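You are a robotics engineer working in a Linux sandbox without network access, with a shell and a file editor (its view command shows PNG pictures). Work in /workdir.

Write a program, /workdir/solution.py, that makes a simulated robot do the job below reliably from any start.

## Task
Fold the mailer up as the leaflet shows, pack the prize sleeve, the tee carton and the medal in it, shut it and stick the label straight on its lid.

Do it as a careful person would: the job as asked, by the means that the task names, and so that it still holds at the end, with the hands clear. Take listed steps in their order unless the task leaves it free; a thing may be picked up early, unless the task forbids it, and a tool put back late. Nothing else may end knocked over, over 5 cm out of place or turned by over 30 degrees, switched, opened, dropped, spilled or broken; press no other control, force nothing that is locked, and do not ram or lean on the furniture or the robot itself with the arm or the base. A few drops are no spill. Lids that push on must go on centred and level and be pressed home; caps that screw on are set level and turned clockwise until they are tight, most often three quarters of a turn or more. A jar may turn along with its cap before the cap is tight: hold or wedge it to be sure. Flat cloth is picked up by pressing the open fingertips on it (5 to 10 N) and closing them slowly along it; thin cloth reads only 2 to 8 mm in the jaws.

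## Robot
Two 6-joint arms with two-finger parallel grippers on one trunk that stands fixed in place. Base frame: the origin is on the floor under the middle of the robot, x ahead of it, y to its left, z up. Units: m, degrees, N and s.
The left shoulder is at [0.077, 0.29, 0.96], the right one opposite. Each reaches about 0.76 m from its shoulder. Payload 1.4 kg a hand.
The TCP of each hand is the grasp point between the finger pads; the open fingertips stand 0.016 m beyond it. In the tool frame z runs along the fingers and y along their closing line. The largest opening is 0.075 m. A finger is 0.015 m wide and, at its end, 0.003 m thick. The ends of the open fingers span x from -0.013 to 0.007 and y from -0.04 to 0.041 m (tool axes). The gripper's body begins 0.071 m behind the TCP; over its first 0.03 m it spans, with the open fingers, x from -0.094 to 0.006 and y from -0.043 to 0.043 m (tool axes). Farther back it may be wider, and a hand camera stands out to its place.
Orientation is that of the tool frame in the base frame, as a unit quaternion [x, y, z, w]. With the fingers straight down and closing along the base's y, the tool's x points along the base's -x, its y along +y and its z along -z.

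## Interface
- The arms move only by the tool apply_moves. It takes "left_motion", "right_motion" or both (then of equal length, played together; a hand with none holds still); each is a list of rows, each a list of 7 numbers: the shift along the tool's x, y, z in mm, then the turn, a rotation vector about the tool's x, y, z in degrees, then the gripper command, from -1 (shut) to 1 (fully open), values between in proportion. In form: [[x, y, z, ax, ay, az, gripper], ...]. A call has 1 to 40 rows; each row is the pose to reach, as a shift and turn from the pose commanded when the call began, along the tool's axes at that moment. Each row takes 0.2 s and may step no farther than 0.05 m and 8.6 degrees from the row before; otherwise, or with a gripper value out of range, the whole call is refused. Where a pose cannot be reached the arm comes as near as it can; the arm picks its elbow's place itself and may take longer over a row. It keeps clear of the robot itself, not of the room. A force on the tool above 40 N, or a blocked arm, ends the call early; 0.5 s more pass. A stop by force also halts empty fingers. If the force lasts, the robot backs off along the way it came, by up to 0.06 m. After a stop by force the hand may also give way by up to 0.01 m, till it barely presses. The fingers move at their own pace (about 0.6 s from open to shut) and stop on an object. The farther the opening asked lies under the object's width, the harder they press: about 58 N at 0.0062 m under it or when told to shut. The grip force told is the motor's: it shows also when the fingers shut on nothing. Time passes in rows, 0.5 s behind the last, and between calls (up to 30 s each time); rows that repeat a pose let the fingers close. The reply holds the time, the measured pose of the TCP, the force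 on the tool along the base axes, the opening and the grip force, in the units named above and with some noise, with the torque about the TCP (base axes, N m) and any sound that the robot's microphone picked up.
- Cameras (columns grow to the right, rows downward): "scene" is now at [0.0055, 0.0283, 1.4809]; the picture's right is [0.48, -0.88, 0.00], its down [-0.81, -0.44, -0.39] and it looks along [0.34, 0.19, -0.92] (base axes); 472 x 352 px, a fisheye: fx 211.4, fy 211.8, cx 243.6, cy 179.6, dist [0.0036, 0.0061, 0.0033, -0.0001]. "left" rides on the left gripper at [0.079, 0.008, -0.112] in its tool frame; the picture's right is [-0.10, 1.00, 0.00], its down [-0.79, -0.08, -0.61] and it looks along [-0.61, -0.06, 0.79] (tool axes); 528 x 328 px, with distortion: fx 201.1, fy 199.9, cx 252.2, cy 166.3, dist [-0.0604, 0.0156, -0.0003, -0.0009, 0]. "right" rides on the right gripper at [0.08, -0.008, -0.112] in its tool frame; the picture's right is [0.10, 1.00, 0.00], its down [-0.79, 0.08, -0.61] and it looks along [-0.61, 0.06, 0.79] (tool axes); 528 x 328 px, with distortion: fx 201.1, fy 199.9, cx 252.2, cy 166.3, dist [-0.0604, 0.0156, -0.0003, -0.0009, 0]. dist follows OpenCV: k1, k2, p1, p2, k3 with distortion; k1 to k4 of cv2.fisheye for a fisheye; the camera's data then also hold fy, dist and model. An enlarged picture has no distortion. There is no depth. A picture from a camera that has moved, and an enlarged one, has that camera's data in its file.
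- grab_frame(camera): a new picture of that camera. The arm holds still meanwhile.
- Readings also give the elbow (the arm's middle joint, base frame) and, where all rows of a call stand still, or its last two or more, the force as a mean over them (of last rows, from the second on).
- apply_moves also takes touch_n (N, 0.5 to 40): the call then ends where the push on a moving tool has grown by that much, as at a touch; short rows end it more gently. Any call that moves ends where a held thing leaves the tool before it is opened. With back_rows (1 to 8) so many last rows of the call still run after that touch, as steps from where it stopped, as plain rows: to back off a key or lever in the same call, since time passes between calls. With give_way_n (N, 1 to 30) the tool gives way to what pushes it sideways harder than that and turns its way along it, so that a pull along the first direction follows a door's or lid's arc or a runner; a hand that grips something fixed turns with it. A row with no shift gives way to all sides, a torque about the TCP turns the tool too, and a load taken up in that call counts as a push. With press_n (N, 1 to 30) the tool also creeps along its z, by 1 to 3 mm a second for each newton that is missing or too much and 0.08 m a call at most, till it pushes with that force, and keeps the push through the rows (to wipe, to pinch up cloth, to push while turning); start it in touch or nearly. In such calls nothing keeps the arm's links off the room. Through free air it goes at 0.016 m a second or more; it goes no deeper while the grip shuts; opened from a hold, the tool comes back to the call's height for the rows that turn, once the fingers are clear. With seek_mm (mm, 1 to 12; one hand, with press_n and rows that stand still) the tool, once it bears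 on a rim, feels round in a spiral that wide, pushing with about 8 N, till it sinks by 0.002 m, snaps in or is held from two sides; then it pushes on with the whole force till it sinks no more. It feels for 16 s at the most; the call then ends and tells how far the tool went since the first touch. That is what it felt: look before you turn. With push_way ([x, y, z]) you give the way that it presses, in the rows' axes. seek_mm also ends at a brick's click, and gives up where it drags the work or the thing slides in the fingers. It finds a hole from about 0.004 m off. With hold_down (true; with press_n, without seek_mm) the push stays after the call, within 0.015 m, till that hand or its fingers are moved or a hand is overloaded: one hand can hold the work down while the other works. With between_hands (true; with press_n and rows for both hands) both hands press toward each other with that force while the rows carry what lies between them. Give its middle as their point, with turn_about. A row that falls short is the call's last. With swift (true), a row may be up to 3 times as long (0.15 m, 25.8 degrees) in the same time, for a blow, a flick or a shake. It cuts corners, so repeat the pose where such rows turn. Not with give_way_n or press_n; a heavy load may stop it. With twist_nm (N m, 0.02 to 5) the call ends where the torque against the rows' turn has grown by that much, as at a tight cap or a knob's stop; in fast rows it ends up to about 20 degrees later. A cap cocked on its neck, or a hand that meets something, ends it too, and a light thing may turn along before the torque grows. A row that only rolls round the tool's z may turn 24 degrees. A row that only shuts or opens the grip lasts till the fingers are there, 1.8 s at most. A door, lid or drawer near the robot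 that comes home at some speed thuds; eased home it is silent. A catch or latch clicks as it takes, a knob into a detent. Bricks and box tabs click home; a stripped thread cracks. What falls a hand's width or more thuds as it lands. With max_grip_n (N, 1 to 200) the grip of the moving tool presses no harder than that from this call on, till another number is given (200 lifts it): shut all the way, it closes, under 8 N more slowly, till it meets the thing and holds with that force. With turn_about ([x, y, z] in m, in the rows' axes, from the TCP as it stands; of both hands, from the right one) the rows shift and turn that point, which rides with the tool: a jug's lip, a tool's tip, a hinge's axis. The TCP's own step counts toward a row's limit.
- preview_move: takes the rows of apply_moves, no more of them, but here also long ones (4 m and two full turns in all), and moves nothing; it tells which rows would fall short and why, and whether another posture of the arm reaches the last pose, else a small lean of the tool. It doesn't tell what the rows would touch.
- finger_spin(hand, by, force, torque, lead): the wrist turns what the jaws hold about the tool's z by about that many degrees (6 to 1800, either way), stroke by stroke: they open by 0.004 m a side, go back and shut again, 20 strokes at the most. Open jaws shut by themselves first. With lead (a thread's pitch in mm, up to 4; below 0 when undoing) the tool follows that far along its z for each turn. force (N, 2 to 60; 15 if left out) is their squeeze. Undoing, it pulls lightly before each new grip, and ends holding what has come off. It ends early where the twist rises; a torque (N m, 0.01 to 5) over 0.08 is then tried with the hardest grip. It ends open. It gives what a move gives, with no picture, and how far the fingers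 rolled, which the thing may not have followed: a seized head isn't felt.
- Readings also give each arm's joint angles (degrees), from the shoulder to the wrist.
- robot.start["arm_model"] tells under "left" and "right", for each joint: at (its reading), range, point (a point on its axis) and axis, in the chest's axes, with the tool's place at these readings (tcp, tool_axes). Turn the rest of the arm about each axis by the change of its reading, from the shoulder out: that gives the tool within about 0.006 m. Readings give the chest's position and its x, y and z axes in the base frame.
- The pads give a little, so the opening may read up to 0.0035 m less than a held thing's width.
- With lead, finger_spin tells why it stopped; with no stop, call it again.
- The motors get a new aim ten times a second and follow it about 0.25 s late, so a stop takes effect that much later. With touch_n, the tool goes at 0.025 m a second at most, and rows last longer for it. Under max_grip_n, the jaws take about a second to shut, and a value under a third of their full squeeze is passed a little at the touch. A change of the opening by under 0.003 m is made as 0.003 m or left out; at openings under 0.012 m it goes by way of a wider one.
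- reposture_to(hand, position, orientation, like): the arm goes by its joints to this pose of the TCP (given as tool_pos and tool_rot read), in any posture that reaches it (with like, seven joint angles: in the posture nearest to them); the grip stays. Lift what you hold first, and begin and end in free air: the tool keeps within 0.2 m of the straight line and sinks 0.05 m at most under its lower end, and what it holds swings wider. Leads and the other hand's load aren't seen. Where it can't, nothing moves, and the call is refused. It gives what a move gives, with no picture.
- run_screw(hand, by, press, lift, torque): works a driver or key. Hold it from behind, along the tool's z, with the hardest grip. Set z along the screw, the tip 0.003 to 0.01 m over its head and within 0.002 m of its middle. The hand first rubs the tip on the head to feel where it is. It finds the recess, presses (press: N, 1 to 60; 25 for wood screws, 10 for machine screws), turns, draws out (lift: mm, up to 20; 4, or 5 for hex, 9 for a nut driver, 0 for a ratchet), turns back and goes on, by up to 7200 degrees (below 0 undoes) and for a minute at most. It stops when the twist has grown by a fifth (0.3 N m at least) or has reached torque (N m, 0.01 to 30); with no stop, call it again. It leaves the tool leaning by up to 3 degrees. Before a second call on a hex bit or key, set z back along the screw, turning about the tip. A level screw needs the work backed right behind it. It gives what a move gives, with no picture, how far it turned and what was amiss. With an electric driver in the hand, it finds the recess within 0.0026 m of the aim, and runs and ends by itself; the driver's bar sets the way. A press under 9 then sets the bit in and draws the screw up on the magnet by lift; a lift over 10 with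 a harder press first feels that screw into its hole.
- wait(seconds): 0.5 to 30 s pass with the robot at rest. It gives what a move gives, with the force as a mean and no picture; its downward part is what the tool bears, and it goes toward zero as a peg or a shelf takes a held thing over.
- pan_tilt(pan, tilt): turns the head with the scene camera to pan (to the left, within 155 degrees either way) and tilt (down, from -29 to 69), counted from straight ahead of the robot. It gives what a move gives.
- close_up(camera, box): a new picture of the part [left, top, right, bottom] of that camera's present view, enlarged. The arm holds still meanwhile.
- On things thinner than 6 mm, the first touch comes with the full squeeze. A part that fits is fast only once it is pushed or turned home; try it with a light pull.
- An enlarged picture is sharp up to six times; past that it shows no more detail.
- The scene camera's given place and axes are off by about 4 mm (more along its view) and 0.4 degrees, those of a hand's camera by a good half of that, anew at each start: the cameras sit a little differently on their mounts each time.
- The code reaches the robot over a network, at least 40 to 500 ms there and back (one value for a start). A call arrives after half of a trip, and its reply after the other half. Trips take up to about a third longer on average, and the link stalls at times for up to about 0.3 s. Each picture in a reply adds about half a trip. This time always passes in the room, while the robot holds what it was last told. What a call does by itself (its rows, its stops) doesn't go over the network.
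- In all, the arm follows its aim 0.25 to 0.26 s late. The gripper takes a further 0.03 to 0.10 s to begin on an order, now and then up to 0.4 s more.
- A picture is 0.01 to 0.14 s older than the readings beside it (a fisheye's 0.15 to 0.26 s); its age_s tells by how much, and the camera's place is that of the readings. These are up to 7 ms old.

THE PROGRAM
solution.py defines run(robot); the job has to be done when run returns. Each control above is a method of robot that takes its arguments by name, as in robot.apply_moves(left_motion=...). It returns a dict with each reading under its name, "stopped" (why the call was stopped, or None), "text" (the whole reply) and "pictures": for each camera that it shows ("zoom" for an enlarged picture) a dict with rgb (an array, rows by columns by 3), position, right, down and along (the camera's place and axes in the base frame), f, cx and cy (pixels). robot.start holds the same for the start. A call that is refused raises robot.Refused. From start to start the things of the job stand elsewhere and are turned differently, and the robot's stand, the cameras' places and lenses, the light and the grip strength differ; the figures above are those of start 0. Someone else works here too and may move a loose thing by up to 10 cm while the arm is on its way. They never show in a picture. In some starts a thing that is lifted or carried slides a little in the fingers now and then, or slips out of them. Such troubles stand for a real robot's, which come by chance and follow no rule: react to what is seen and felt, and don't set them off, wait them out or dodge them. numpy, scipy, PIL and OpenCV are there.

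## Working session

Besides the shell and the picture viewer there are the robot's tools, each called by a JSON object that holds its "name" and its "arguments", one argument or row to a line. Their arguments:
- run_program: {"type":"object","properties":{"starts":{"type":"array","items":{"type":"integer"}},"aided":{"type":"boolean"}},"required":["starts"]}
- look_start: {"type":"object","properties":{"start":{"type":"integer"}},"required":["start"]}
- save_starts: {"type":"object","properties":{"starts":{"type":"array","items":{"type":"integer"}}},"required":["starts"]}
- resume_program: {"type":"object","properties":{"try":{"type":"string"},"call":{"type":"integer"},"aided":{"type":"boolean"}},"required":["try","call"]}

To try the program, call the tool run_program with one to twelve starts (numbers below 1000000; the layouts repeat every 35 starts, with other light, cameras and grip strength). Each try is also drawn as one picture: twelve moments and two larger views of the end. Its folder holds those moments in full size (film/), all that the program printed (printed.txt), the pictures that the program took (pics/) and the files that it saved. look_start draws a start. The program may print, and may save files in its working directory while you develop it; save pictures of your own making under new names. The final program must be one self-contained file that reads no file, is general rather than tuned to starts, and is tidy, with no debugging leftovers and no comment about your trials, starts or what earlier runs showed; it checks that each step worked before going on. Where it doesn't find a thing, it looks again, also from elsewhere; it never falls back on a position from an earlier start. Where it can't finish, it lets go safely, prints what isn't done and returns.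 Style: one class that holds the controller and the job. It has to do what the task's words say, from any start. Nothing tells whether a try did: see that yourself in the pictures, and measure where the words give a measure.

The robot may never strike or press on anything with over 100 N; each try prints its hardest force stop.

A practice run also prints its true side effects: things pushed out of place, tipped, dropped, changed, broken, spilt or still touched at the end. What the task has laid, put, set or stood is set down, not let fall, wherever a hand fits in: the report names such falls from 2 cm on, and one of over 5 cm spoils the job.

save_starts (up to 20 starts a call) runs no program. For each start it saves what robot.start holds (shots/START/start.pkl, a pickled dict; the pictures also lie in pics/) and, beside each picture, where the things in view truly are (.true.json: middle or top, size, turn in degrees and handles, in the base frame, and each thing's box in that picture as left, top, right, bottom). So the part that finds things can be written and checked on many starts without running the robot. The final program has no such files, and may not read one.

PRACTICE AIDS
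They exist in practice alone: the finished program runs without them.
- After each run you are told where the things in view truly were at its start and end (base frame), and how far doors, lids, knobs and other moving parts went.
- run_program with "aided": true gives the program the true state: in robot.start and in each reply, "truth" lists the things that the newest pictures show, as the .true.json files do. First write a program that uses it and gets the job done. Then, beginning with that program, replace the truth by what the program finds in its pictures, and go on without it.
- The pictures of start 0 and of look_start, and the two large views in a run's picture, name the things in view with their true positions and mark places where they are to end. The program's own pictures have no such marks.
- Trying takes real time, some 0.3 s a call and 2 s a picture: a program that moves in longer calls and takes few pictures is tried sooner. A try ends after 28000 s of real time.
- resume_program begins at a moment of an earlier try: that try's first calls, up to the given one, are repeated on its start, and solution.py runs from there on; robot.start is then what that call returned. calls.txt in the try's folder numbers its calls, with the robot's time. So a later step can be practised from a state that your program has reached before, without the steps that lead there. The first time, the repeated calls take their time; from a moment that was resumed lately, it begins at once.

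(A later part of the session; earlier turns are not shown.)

View /tmp/a.png

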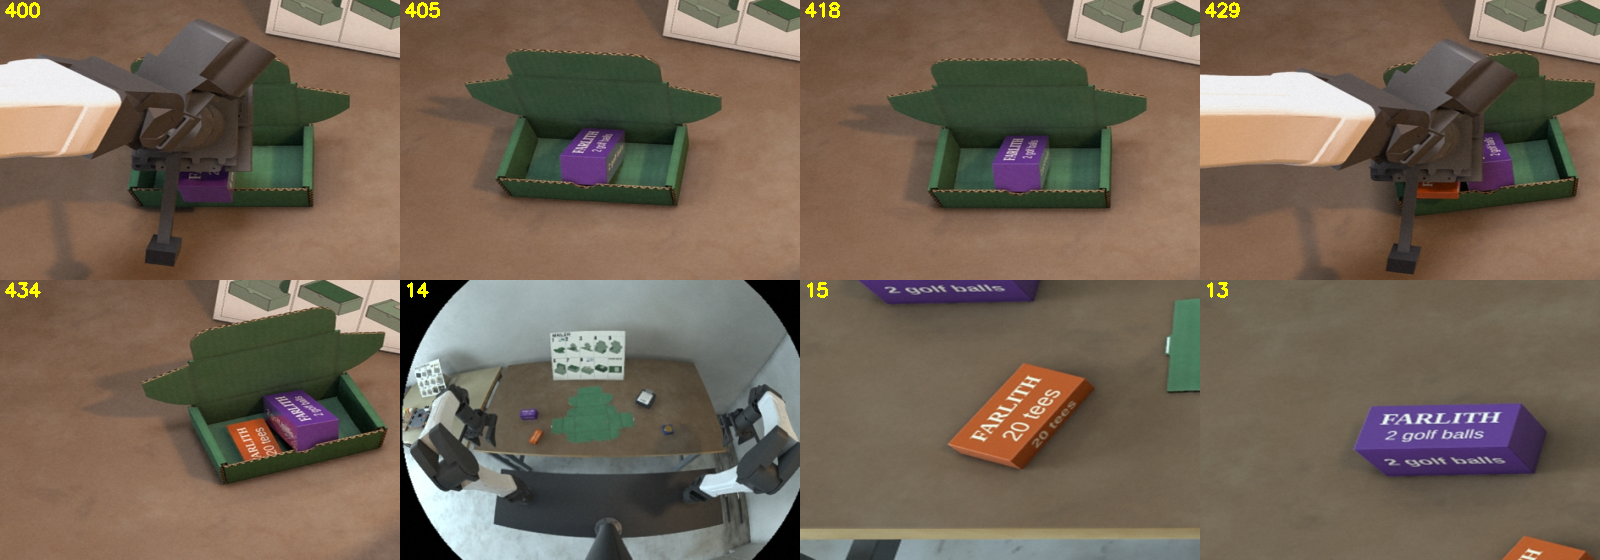

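```bash
cd /workdir; wc -l src/*.py; cat src/h_hands.py
```

```text
   299 src/a_base.py
   176 src/b_vision.py
   229 src/c_poses.py
   243 src/d_control.py
    55 src/e_calib.py
   115 src/f_look.py
    98 src/g_plan.py
   191 src/h_hands.py
   418 src/i_steps.py
    39 src/x10.py
    22 src/x2.py
    17 src/x3.py
     3 src/x4.py
    17 src/x5.py
     7 src/x6.py
    20 src/x7.py
    25 src/x8.py
    13 src/x9.py
    94 src/z_dev.py
  2081 total
    # ------------------------------------------------------------ taking and letting go

    def check_place(self):
        view = self.view('scene', outline_points(mailer_solids(self.box, self.folds)), 45, 2)
        astray = (colour_map(view, 'mailer') - render(view, mailer_solids(self.box, self.folds), 1)) * view.seen
        if cv2.erode(np.uint8(astray > 0.5), disc(view, 6)).sum() > 40:
            raise RuntimeError('the mailer was moved')

    def approach(self, hand, pose):
        """Bring a hand near the mailer, and see that the mailer has stayed where it was meanwhile."""
        self.travel(hand, pose)
        self.check_place()

    def clamp(self, hand, pose, thickness=CARD, newtons=FIRM, place=None):
        """Shut the jaws at a pose, on something of that thickness."""
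        self.move(hand, pose, place=place, step=8, hold=2 if newtons > 50 else 5, max_grip_n=newtons)
        self.check_grip(hand, thickness)

    def check_grip(self, hand, thickness=CARD):
        if abs(self.width(hand) - thickness) > 1.7 + thickness / 15:
            raise RuntimeError(f'the {hand} hand holds {self.width(hand):.1f} mm instead of {thickness} mm')

    def take(self, hand, pose, opening=36, back=32, rise=45, **grip):
        ready = shifted(pose, back=back, width=opening)
        self.approach(hand, shifted(ready, rise * Z))
        self.move(hand, ready, shifted(pose, width=opening), step=20, hold=1)
        self.clamp(hand, pose, **grip)

    def draw_off(self, hand, opening=24, back=32, rise=50):
        """Stop pushing, open the jaws where they are and draw them back."""
        tcp, tool, width, tip, _ = self.aim[hand]
        opening, off = max(opening, width), tcp - back * tool[:, 2]
        keys = [(tcp, width), (tcp, opening), (tcp, opening), (off + 0.35 * rise * Z, opening), (off + rise * Z, opening)]
        self.send(self.rows_for({hand: [(at, tool, jaws, tip, np.zeros(3)) for at, jaws in keys]}, 25, 8))

    def release(self, hand, *way):
        self.draw_off(hand, *way)
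        self.park(hand)

    def let_go(self):
        """Free both hands from whatever they are at, first the one that is not holding the work."""
        for back, hand in product((32, 0, 32), sorted(HANDS, key=lambda hand: norm(self.aim[hand][4]))):
            if norm(self.actual(hand)[0] - placed(hand, PARKED, ROBOT)[0]) > 20:
                self.aim[hand] = (*self.actual(hand), self.width(hand), self.aim[hand][3], np.zeros(3))
                with suppress(RuntimeError, self.robot.Refused):
                    self.release(hand, min(self.width(hand) + 20, 75), back, 82 - back)

    def bear_on(self, hand, pose):
        self.approach(hand, shifted(pose, 70 * Z))
        self.move(hand, shifted(pose, 10 * Z), shifted(pose, 5 * Z), pose, shifted(pose, force=down(3)),
                  shifted(pose, force=down(HOLDING)))

    def hold_down(self, hand, station):
        """Bring the mailer to a station and press it on the table by this hand's side."""
        self.stage(station)
        hold, = self.best_hold(station, self.box, self.things)
        self.bear_on(hand, hold)
        if hold.at[2] == 0:  # on the flat card, the touch shows what is left of the arm's error in height
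            self.errors[hand][HEIGHT_ERROR] += 0.4 * np.clip(3 - self.where(hand)[2], -6, 6)

    # ------------------------------------------------------------ moving the mailer and the prizes

    def pushing(self, places):
        """How easily both hands slide the flat blank through these places, their frames, and each one's pose."""
        places = places + (places - places[0]) / 4  # the blank trails the fingers
        middles, swings = to_world(places, 15 * Y), places[:, 2] - (places[0, 2] + places[-1, 2]) / 2
        frames = np.c_[middles[:, :2], swings - 90]
        options = [Pose(100 * X, facing(camera, ahead, 15), 0) for camera in (-50, -90) for ahead in (10, -5, 18, 25)]
        ease = np.array([[self.ease(hand, [pose], frames, self.things).min() for pose in options] for hand in HANDS])
        return ease.max(1).min(), frames, [options[best] for best in ease.argmax(1)]

    def push(self, places):
        """Slide the flat blank under the fingertips along these places, as far as one stroke goes well."""
        longest = min(len(places) // int(np.ptp(places[:, 2]) // 50 + 1) + 1, len(places))
        count = max(range(min(longest, 4), longest + 1), key=lambda count: min(self.pushing(places[:count])[0], 4) + count / 4)
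        (_, frames, poses), aims = self.pushing(places[:count]), {}
        for hand, pose in zip(HANDS, poses):
            self.travel(hand, shifted(pose, 70 * Z), frames[0])
            path = [placed(hand, pose, frame) for frame in frames]
            steps = np.diff([aim[0] for aim in path], axis=0)
            pushes = [(*aim[:4], down(5) + 3 * step / (norm(step) + 1)) for aim, step in zip(path[1:], steps)]
            landing = [shifted(pose, height * Z) for height in (70, 40, 15, 8, 3, 0)] + [shifted(pose, force=down(5))] * 2
            aims[hand] = [placed(hand, pose, frames[0]) for pose in landing] + pushes + pushes[-1:] \
                + [placed(hand, pose, frames[-1]) for pose in landing[::-1]]
        self.check_place()
        self.send(self.rows_for(aims, 31, 8))
        self.box = places[count - 1]
        self.park(*HANDS)

    def carry(self, hand, poses, station):
        """Slide the mailer to a station by a panel in the jaws, while the hand goes through the poses."""
        places = self.way(self.box, self.stations[station], self.folds)
        count, thickness = max(len(places), len(poses)), self.width(hand)
        aims = [placed(hand, poses[(i + 1) * (len(poses) - 1) // count], places[(i + 1) * (len(places) - 1) // count]) for i in range(count)]
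        self.send(self.rows_for({hand: aims}, 14, 5), hold=2)
        self.box = self.stations[station].copy()
        self.check_grip(hand, max(thickness, CARD))

    def at_station(self, station):
        here, there = self.fitness(station, [self.box, self.stations[station]])
        far = self.apart(self.box, self.stations[station])
        return far < 12 or (far < 45 and here > there - 3.5)

    def stage(self, station):
        """Bring the mailer to a station, with the prizes out of the way."""
        self.clear_way(station)
        for _ in range(12):
            if self.at_station(station):
                return
            places = self.way(self.box, self.stations[station], self.folds)
            if self.folds['front'] < 45:
                self.push(places)
            else:
                pose, thickness, newtons = (HOLD_SIDE, 9, 20) if self.folds['right inner'] > 60 else (HOLD_FRONT, CARD, FIRM)
                hand = max(HANDS, key=lambda hand: self.ease(hand, [pose], places, self.things).min())
                self.take(hand, pose, 46 - 2 * thickness, thickness=thickness, newtons=newtons)
                self.carry(hand, [pose], station)
                self.release(hand, 26, 25, 60)
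            self.watch()
        raise RuntimeError('the mailer could not be slid into place')

    def prize_grip(self, name, place, leans, things):
        """The easiest way to take a prize at a place: its ease, the hand, the lean and the prize's frame."""
        frames = np.add(place, np.outer(range(0, 360, 90 if name == 'medal' else 180), Z))
        things, ways = {other: at for other, at in things.items() if other != name}, []
        for hand, lean in product(HANDS, leans):
            pose = shifted(on_prize(name, lean), width=SIZES[name][0] + 24)
            ease = self.ease(hand, [pose, shifted(pose, 25 * Z, 52)], frames, things)
            ways.append((ease.max() - abs(lean - 30) / 30 - SIDE[hand] * place[1] / 1000, hand, lean, frames[ease.argmax()]))
        return max(ways, key=lambda way: way[0])

    def pick(self, name, hand, lean, frame):
        """Lift a prize a little, or out of the box; gives its outline in tool axes."""
        pose = on_prize(name, lean)
        ready = shifted(pose, width=SIZES[name][0] + 24)
        self.travel(hand, shifted(ready, 25 * Z, 52), frame)
        seen = self.measure(name, frame, hand)
        if seen is not None and norm(seen[:2] - frame[:2]) < 14:
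            frame = np.r_[(frame[:2] + seen[:2]) / 2, frame[2]]
        elif seen is not None or missing(self.view('scene', [frame * (1, 1, 0)], 90), name, frame):
            raise RuntimeError(f'the {name} was moved')
        self.awkward.add(name)  # unless the hand gets down to it
        self.move(hand, shifted(ready, 30 * Z), ready, place=frame, step=15, hold=1, touch_n=12)
        self.awkward.remove(name)
        self.clamp(hand, pose, SIZES[name][0] - 1, GENTLE, frame)
        self.sighted = self.sight_in_jaws(hand, name)
        self.move(hand, shifted(pose, (25 if norm(frame[:2] - self.box[:2]) > 110 else 76) * Z), place=frame)
        del self.things[name]
        tcp, tool = placed(hand, pose, frame)[:2]
        return (outline_points(thing_solids(name, frame), 30) * (1, 1, 0) - tcp) @ tool

    def set_down(self, name, hand, poses, place, slack):
        """Take a prize through the poses, set it down at the last one and let go."""
        self.move(hand, *poses[:-1], place=place, step=10, hold=1)
        self.check_grip(hand, SIZES[name][0] - 1)
        self.move(hand, shifted(poses[-1], force=down(1.5)), place=place, step=4, hold=2)
        self.release(hand, self.width(hand) + slack, 8, 80)

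    def shift(self, name, used):
        """Put a prize on a free spot, from which it is easily packed."""
        leans = [lean for lean in (0, 15, 30, 45, 58) if lean < 41 + on_prize(name).at[2]]  # the camera must clear the table
        _, hand, lean, frame = self.prize_grip(name, self.find(name), leans, self.things)
        view = self.overview()
        bare = distance_transform_edt(colour_map(view, 'table') * view.seen + render(view, thing_solids(name, frame), 1) > 0.5)
        spots = np.array(list(product(range(240, 640, 20), range(-560, 561, 20), (-120, -90, -60))), float)
        spots = spots[sample(view, bare, spots) * view.pitch > 55]
        things = {other: at for other, at in self.things.items() if other != name}
        poses = [shifted(on_prize(name, angle), by, width=75) for angle in (lean, 30) for by in (0, (0, -20, 65))]
        gaps = np.array([np.min(cuboid_distance(spot, SIZES[name], used[:, :3]) - used[:, 3]) for spot in spots])
        gaps = np.minimum(gaps - 10, self.room(spots * (1, 1, 0), things) - 65)
        ease = np.minimum(self.ease(hand, poses, spots, dict(things, **{'open box': self.stations['packing']})), gaps / 2)
        spot = spots[np.argmax(ease - self.apart(spots, frame) / 200)]
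        self.travel(hand, shifted(on_prize(name, lean), 25 * Z), spot, self.pick(name, hand, lean, frame))
        self.things[name] = spot
        self.set_down(name, hand, [shifted(on_prize(name, lean), up * Z) for up in (8, 0)], spot, 20)
        self.watch()

    def clear_way(self, station):
        """Move those prizes that lie where the work goes on from this station, or that are awkward to pack."""
        loose = [name for name in PRIZES if name not in self.packed]
        view = self.overview()
        for name in loose:
            if name not in self.things or missing(view, name, self.things[name]):
                self.find(name)
        used = self.used_space(station)
        for name in sorted(loose, key=lambda name: self.things[name][0]):
            place, things = self.things[name], {**self.things, 'open box': self.stations['packing']}
            if np.min(cuboid_distance(place, SIZES[name], used[:, :3]) - used[:, 3]) < (10 if station == 'front' else 0) \
                    or name in self.awkward or self.prize_grip(name, place, [30], things)[0] < 3:
                self.shift(name, used)
```

```bash
cd /workdir; cat src/f_look.py
```

```text
    # ------------------------------------------------------------ finding things

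    def overview(self):
        """Top view of the whole table."""
        self.scene = self.call('grab_frame', camera='scene')['pictures']['scene']
        return self.on_table(top_view(self.camera('scene', self.scene), MIDDLE, 640, 3, self.robot_spheres()))

    def find_table(self):
        """Find the table's near edge and map the distance to the leaflet."""
        view = self.overview()
        share = (np.maximum(colour_map(view, 'table'), colour_map(view, 'mailer')) * view.seen).sum(0) / (view.seen.sum(0) + 1)
        ahead = view.corner[0] + np.arange(len(share)) * view.pitch
        self.edge = ahead[np.argmax(np.convolve(share, [1] * 5 + [-1] * 5, 'same') * (ahead > 100))]
        white = binary_fill_holes(np.pad(colour_map(view, 'leaflet') * view.seen > 0.5, ((0, 0), (0, 1)), 'maximum'))
        white = cv2.morphologyEx(np.uint8(white[:, :-1] & (ahead > self.edge)), cv2.MORPH_OPEN, disc(view, 36))
        if not white.any():
            raise RuntimeError('the leaflet was not found')
        self.leaflet = view, np.maximum(distance_transform_edt(1 - white) * view.pitch - 6, 0)

    def measure(self, name, near, source='scene', swing=90, **lie):
        """The place of a prize or the label near a spot, or None."""
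        solids = partial(thing_solids, name, **lie)
        view = self.view(source, outline_points(solids(near)), 50)
        if name in PRIZES:  # the front wall hides a part of what lies in the box
            view.seen[render(view, mailer_solids(self.box, self.folds, ['front']), 1) > 0] = 0
        colour = colour_map(view, name)
        place = search(view, colour, solids, near, near[2] + np.arange(-swing, swing, 6), 2)
        place, covariance, matched = fit(view, colour, solids, place, (10, 10, 10), (5, 3, 2))
        shown = np.sum(render(view, solids(place), 1) * (view.seen - 0.4)) > 0
        return place if shown and matched > 0.55 and np.diag(covariance).max() < 2 else None

    def find(self, name):
        """Measure a thing where it was; else look over the whole table, at last with the hands out of the way."""
        for attempt in range(name not in self.things, 3):
            near = self.things.get(name)
            if attempt:
                self.park(*HANDS[:2 * attempt - 2])
                view = self.overview()
                near = search(view, colour_map(view, name), lambda place: thing_solids(name, place), MIDDLE, range(-180, 0, 20), 2)
            place = self.measure(name, near)
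            if place is not None:
                self.things[name] = place
                return place
        raise RuntimeError(f'the {name} was not found')

    def find_block(self):
        """Measure the label and the block that it lies on; the label's free end is its frame's -y."""
        if 'block' in self.things:
            self.things['label'] = np.r_[to_world(self.things['block'], -BLOCK_BEHIND_LABEL)[:2], self.things['block'][2]]
        try:
            label = self.find('label')
        finally:
            self.things.pop('label', None)
        label[2] = wrap(label[2] + 90, 180) - 90
        self.things['block'] = np.r_[to_world(label, BLOCK_BEHIND_LABEL)[:2], label[2]]
        return label

    def watch(self, doubts=None):
        """Measure the mailer's place and folds; doubts give a range for each fold that is not known roughly."""
        names = list(self.folds)

        def solids(values):
            return mailer_solids(values[:3], dict(self.folds, **dict(zip(names, values[3:]))))

        for attempt in range(3):
            near = self.box
            if attempt or near is None:
                view = self.overview()
                yaws = range(-180, 180, 8) if self.folds['back'] < 45 else self.box[2] + np.arange(-64, 65, 8)
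                near = search(view, colour_map(view, 'mailer'), solids, MIDDLE, yaws, 4)
            view = self.view('scene', outline_points(solids(near)), 45)
            colour = colour_map(view, 'mailer')
            near = search(view, colour, solids, near, near[2] + np.arange(-24, 25, 4), 4)
            near = fit(view, colour, solids, near, (20, 20, 10), (10, 5, 3))[0]
            values = [*near, *likely_folds(view, colour, near, self.folds, doubts or {}).values()]
            for _ in range(3):
                guess = values
                values, covariance, self.matched = fit(view, colour, solids, guess, [5, 5, 3] + [3] * len(names), (5, 3, 2))
                if np.max(abs(values - guess)[3:]) < 6:
                    break
            if self.matched > 0.45 and np.diag(covariance)[:3].max() < 2:
                self.box, self.folds = values[:3], dict(zip(names, values[3:]))
                return
        raise RuntimeError('the mailer was not recognised')

    def glance(self, hand, name, part=None):
        """A hand's camera, and the map of a thing's colour in its picture or in an enlarged part of it."""
        reply = self.call('close_up', camera=hand, box=part) if part else self.call('grab_frame', camera=hand)
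        camera = self.camera(hand, reply['pictures']['zoom' if part else hand])
        return camera, colour_map(View(np.float32(camera['rgb']), *[1] * 5), name)

    def sight_in_jaws(self, hand, name):
        """The row of the hand's picture in which a held prize has its middle."""
        return center_of_mass(cv2.erode(self.glance(hand, name)[1][:220, 150:355], np.ones((5, 5))) + 1e-6)[0]

    def watch_lid(self):
        """Measure lid and flap by their outline from the side; from above, a lid that stands ajar looks shut."""
        with suppress(RuntimeError):
            self.watch({'lid': (0, 90)})
        hand = max(HANDS, key=lambda hand: self.ease(hand, [BESIDE_LID, shifted(BESIDE_LID, (-110, 0, -30))], self.box, self.things)[0])
        self.travel(hand, BESIDE_LID)
        camera, colour = self.glance(hand, 'mailer', [110, 55, 395, 232])
        self.park(hand)

        def cover(angles):
            shape = np.zeros(colour.shape, np.float32)
            for solid in mailer_solids(self.box, dict(self.folds, **dict(zip(chain('flap'), angles)))):
                for face, _ in solid:
                    cv2.fillPoly(shape, [np.int32(project(camera, face))], 1)
            return cv2.matchTemplate(np.pad(np.float32(colour) - 0.45, [(14, 14), (40, 40)]), shape, cv2.TM_CCORR).max()

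        _, lid, flap = max(product([90], range(-22, 91, 8), range(-30, 91, 15)), key=cover)
        self.expect(hand, 'flap', max(product([90], range(lid - 6, min(lid + 7, 93), 2), (flap, flap - 6, flap + 6)), key=cover))
        self.watch()
```

```bash
cd /workdir; cat src/b_vision.py
```

```text
# ---------------------------------------------------------------- seeing

View = namedtuple('View', 'rgb seen eye corner pitch focal')  # a picture laid out on the table top


def project(camera, points):
    offset = (np.asarray(points) + TABLE) / 1000 - camera['position']
    x, y, z = (offset @ camera[axis] for axis in ('right', 'down', 'along'))
    k = camera.get('dist', np.zeros(5))
    if camera.get('model') == 'fisheye':
        radius = np.hypot(x, y) + 1e-9
        angle = np.arctan2(radius, z)
        scale = angle * np.polyval([*k[::-1], 1], angle ** 2) / radius
        x, y = x * scale, y * scale
    else:
        x, y = x / np.maximum(z, 1e-3), y / np.maximum(z, 1e-3)
        r2 = np.minimum(x * x + y * y, 4)
        scale = 1 + k[0] * r2 + k[1] * r2 ** 2 + np.clip(2 * (k[2] * y + k[3] * x), -0.1, 0.1)
        x, y = x * scale + k[3] * r2, y * scale + k[2] * r2
    return np.stack([camera['cx'] + camera['f'] * x, camera['cy'] + camera.get('fy', camera['f']) * y], -1)


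def top_view(camera, centre, radius, pitch, spheres):
    """Resample a picture on the table top; what the robot's spheres hide counts as not seen."""
    count, eye = int(radius / pitch / 16 + 1) * 32, camera['position'] * 1000 - TABLE
    corner = np.asarray(centre[:2]) - count * pitch / 2
    steps = (np.arange(count) + 0.5) * pitch
    grid = np.stack([*np.meshgrid(corner[0] + steps, corner[1] + steps), np.zeros((count, count))], -1)
    pixels = np.clip(project(camera, grid), -10, 5000).astype(np.float32)
    rgb = cv2.remap(camera['rgb'].astype(np.float32), pixels[..., 0], pixels[..., 1], cv2.INTER_LINEAR)
    inside = ((pixels > 1) & (pixels < np.array(camera['rgb'].shape[1::-1]) - 2)).all(-1)
    rays, (centres, radii) = grid[2::4, 2::4] - eye, spheres
    tangent = norm(centres - eye) ** 2 - radii ** 2
    hidden = (rays / norm(rays)[..., None] @ (centres - eye)[tangent > 0].T > np.sqrt(tangent[tangent > 0])).any(-1)
    return View(rgb, np.float32(inside & ~hidden.repeat(4, 0).repeat(4, 1)), eye, corner, pitch, camera['f'])


def shadow(eye, points):
    """Where the rays from the eye through the points meet the table."""
    points = np.asarray(points, float)
    return eye[:2] + (points[..., :2] - eye[:2]) * eye[2] / np.maximum(eye[2] - points[..., 2:], 10)


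def shrink(image, factor):
    return cv2.resize(image, None, fx=1 / factor, fy=1 / factor, interpolation=cv2.INTER_AREA)


def disc(view, radius):
    return cv2.getStructuringElement(cv2.MORPH_ELLIPSE, (round(radius / view.pitch) * 2 + 1,) * 2)


def colour_map(view, thing):
    """How much each pixel looks like the thing, from 0 to 1."""
    red, green, blue = np.moveaxis(cv2.GaussianBlur(view.rgb, (0, 0), 0.6), -1, 0) + 4

    def above(a, b, ratio, softness):
        return np.clip(np.log(a / b / ratio) / softness + 0.5, 0, 1)

    brown = (view.seen > 0) & (red > 1.15 * green) & (green > blue)
    table = [np.median(channel[brown]) if brown.any() else 100 for channel in (red, green, blue)]
    red, green, blue = red / table[0], green / table[1], blue / table[2]
    if thing == 'mailer':
        return above(green, red, 1.38, 0.45) * above(green, blue, 0.7, 0.1)
    if thing == 'table':
        return above(red, blue, 0.8, 0.1) * above(blue, red, 0.7, 0.1) * above(green, blue, 0.8, 0.1)
    if thing == 'sleeve':
        colour = above(blue, green, 1.6, 0.4) * above(red, green, 0.85, 0.1)
    elif thing == 'tee carton':
        colour = above(red, green, 1.3, 0.25) * above(red, blue, 1.3, 0.2)
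    elif thing == 'medal':
        gold = above(green, blue, 1.45, 0.3) * above(green, red, 0.8, 0.1) * above(red, green, 0.85, 0.1)
        case = above(blue, red, 1.5, 0.3) * above(blue, green, 1.18, 0.1) * above(green, red, 1.08, 0.1)
        colour = np.maximum(gold, case * cv2.dilate(gold, disc(view, 25)))
    else:
        bright = min(2.05 if thing == 'label' else 1.6, 220 / table[2])
        colour = above(blue, 1, bright, 0.3) * above(red, 1, 1.15, 0.1) * above(green, red, 0.95, 0.1)
    return cv2.morphologyEx(colour, cv2.MORPH_CLOSE, disc(view, 6))


def render(view, solids, coarse):
    """The share of each pixel, at a coarser pitch, that the solids' printed faces cover."""
    fine = 4
    canvas = np.zeros((len(view.seen) // coarse * fine,) * 2, np.uint8)
    for solid in sorted(solids, key=lambda faces: -norm(faces[0][0].mean(0) - view.eye)):
        for face, printed in solid:
            corners = (shadow(view.eye, face) - view.corner) * fine / coarse / view.pitch - 0.5
            if cv2.contourArea(corners.astype(np.float32), oriented=True) > 0:
                cv2.fillPoly(canvas, [np.round(corners * 16).astype(np.int32)], 255 * printed, shift=4)
    return shrink(canvas, fine) / np.float32(255)


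def missing(view, name, place, base=0):
    """Whether the view shows that a prize is not at this place."""
    top = render(view, [thing_solids(name, place, base)[0][:1]], 1) * view.seen
    return np.sum(top * colour_map(view, name)) < 0.3 * np.sum(top)


def likely_folds(view, colour, place, expected, doubts):
    """The fold angles, those in doubt within their ranges, with which the mailer covers its colour best."""
    def best(trials, coarse):
        vote = shrink((2 * colour - 1) * view.seen, coarse) * (coarse * view.pitch) ** 2
        return max(trials, key=lambda trial: np.sum(vote * render(view, mailer_solids(place, trial), coarse))
                   - sum(min(abs(trial[name] - expected[name]), 40) for name in doubts) * 2)

    def angles(name, step):
        return [expected[name], *np.linspace(*doubts[name], int(np.ptp(doubts[name]) / step) + 2)]

    folds = best([dict(expected, **dict(zip(doubts, trial))) for trial in product(*(angles(name, 24) for name in doubts))], 4)
    for name in doubts:
        folds = best([dict(folds, **{name: angle}) for angle in angles(name, 4)], 2)
    return folds


def search(view, colour, solids_at, near, yaws, coarse):
    """The place, among these yaws and all shifts in view, at which a shape covers its colour best."""
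    vote = shrink((colour - 0.25) * view.seen, coarse)
    half, found = len(vote) // 2, []
    for yaw in yaws:
        score = cv2.matchTemplate(np.pad(vote, half), render(view, solids_at((*near[:2], yaw)), coarse), cv2.TM_CCORR)
        _, best, _, shift = cv2.minMaxLoc(score)
        found.append((best, *(near[:2] + (np.array(shift) - half) * coarse * view.pitch), yaw))
    return np.array(max(found)[1:])


def sample(view, image, points):
    pixels = np.float32((points[..., :2] - view.corner) / view.pitch - 0.5)
    return map_coordinates(image, [pixels[..., 1], pixels[..., 0]], order=1)


def fit(view, colour, solids_for, guess, spread, reaches=(12, 7, 4, 2.5), start=None):
    """Refine a shape's parameters by the colour's edges, looked for ever nearer to the shape's own.

    Gives the parameters, their covariance, and the share of the shape's edges in view that were found.
    """
    def corners(parameters):
        return shadow(view.eye, np.vstack([face for solid in solids_for(parameters) for face, printed in solid if printed]))

    guess, prior = np.array(guess, float), np.diag(np.r_[spread, 0.7] ** -2)  # the last is the edges' common inset
    values = guess.copy() if start is None else np.array(start, float)
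    ends = np.cumsum([0] + [len(face) for solid in solids_for(values) for face, printed in solid if printed])
    following = np.concatenate([np.roll(np.arange(a, b), -1) for a, b in zip(ends, ends[1:])])
    for reach in reaches:
        now, shape = corners(values), render(view, solids_for(values), 1)
        sides = now[following] - now
        counts = np.minimum(norm(sides) // 4, 80).astype(int)
        edge = np.repeat(np.arange(len(now)), counts)
        along = np.concatenate([(np.arange(n) + 1) / (n + 1) for n in counts])[:, None]
        points, normals = now[edge] + sides[edge] * along, sides[edge, ::-1] * (1, -1) / norm(sides[edge])[:, None]
        shown = (sample(view, shape, points - normals * view.pitch) - sample(view, shape, points + normals * view.pitch) > 0.7) \
            & (sample(view, view.seen, points - 4 * normals) * sample(view, view.seen, points + 4 * normals) > 0.99)
        if shown.sum() < 12:
            return guess, np.linalg.inv(prior)[:-1, :-1], 0.0
        edge, along, points, normals = edge[shown], along[shown], points[shown], normals[shown]
        blur = 0.4 + 0.4 * (norm(points - view.eye[:2]) ** 2 / view.eye[2] + view.eye[2]) / view.focal
        offsets = (reach + 3 * blur[:, None]) * np.linspace(-1, 1, 61)

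        def profile(shift):
            return sample(view, colour * view.seen, points[:, None] + (offsets + shift)[..., None] * normals[:, None])

        inside = profile(-0.5 - blur[:, None])
        drop = inside - profile(0.5 + blur[:, None])
        strength = drop * (inside > 0.65) * (1 - 0.6 * np.linspace(-1, 1, 61) ** 2)
        best = np.arange(len(points)), strength.argmax(1)
        peak = np.maximum(drop - 0.6 * drop[best][:, None], 0) * (abs(offsets - offsets[best][:, None]) < 1 + 2 * blur[:, None])
        found, measured = strength[best] > 0.25, (peak * offsets).sum(1) / (peak.sum(1) + 1e-9)
        moves = np.array([corners(values + step) - now for step in 0.01 * np.eye(len(values))]) * 100
        slopes = np.vstack([((moves[:, edge] * (1 - along) + moves[:, following[edge]] * along) * normals).sum(-1), blur])
        change = np.zeros(len(slopes))
        for _ in range(6):
            weights = found / (1 + ((measured - change @ slopes) / (blur + reach / 5)) ** 2) / (1.5 * blur) ** 2
            covariance = np.linalg.inv(slopes * weights @ slopes.T + prior)
            change = covariance @ (slopes * weights @ measured - prior @ np.r_[values - guess, 0])
        values += change[:-1]
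    return values, covariance[:-1, :-1], np.mean(found & (abs(measured - change @ slopes) < 1 + blur))
```

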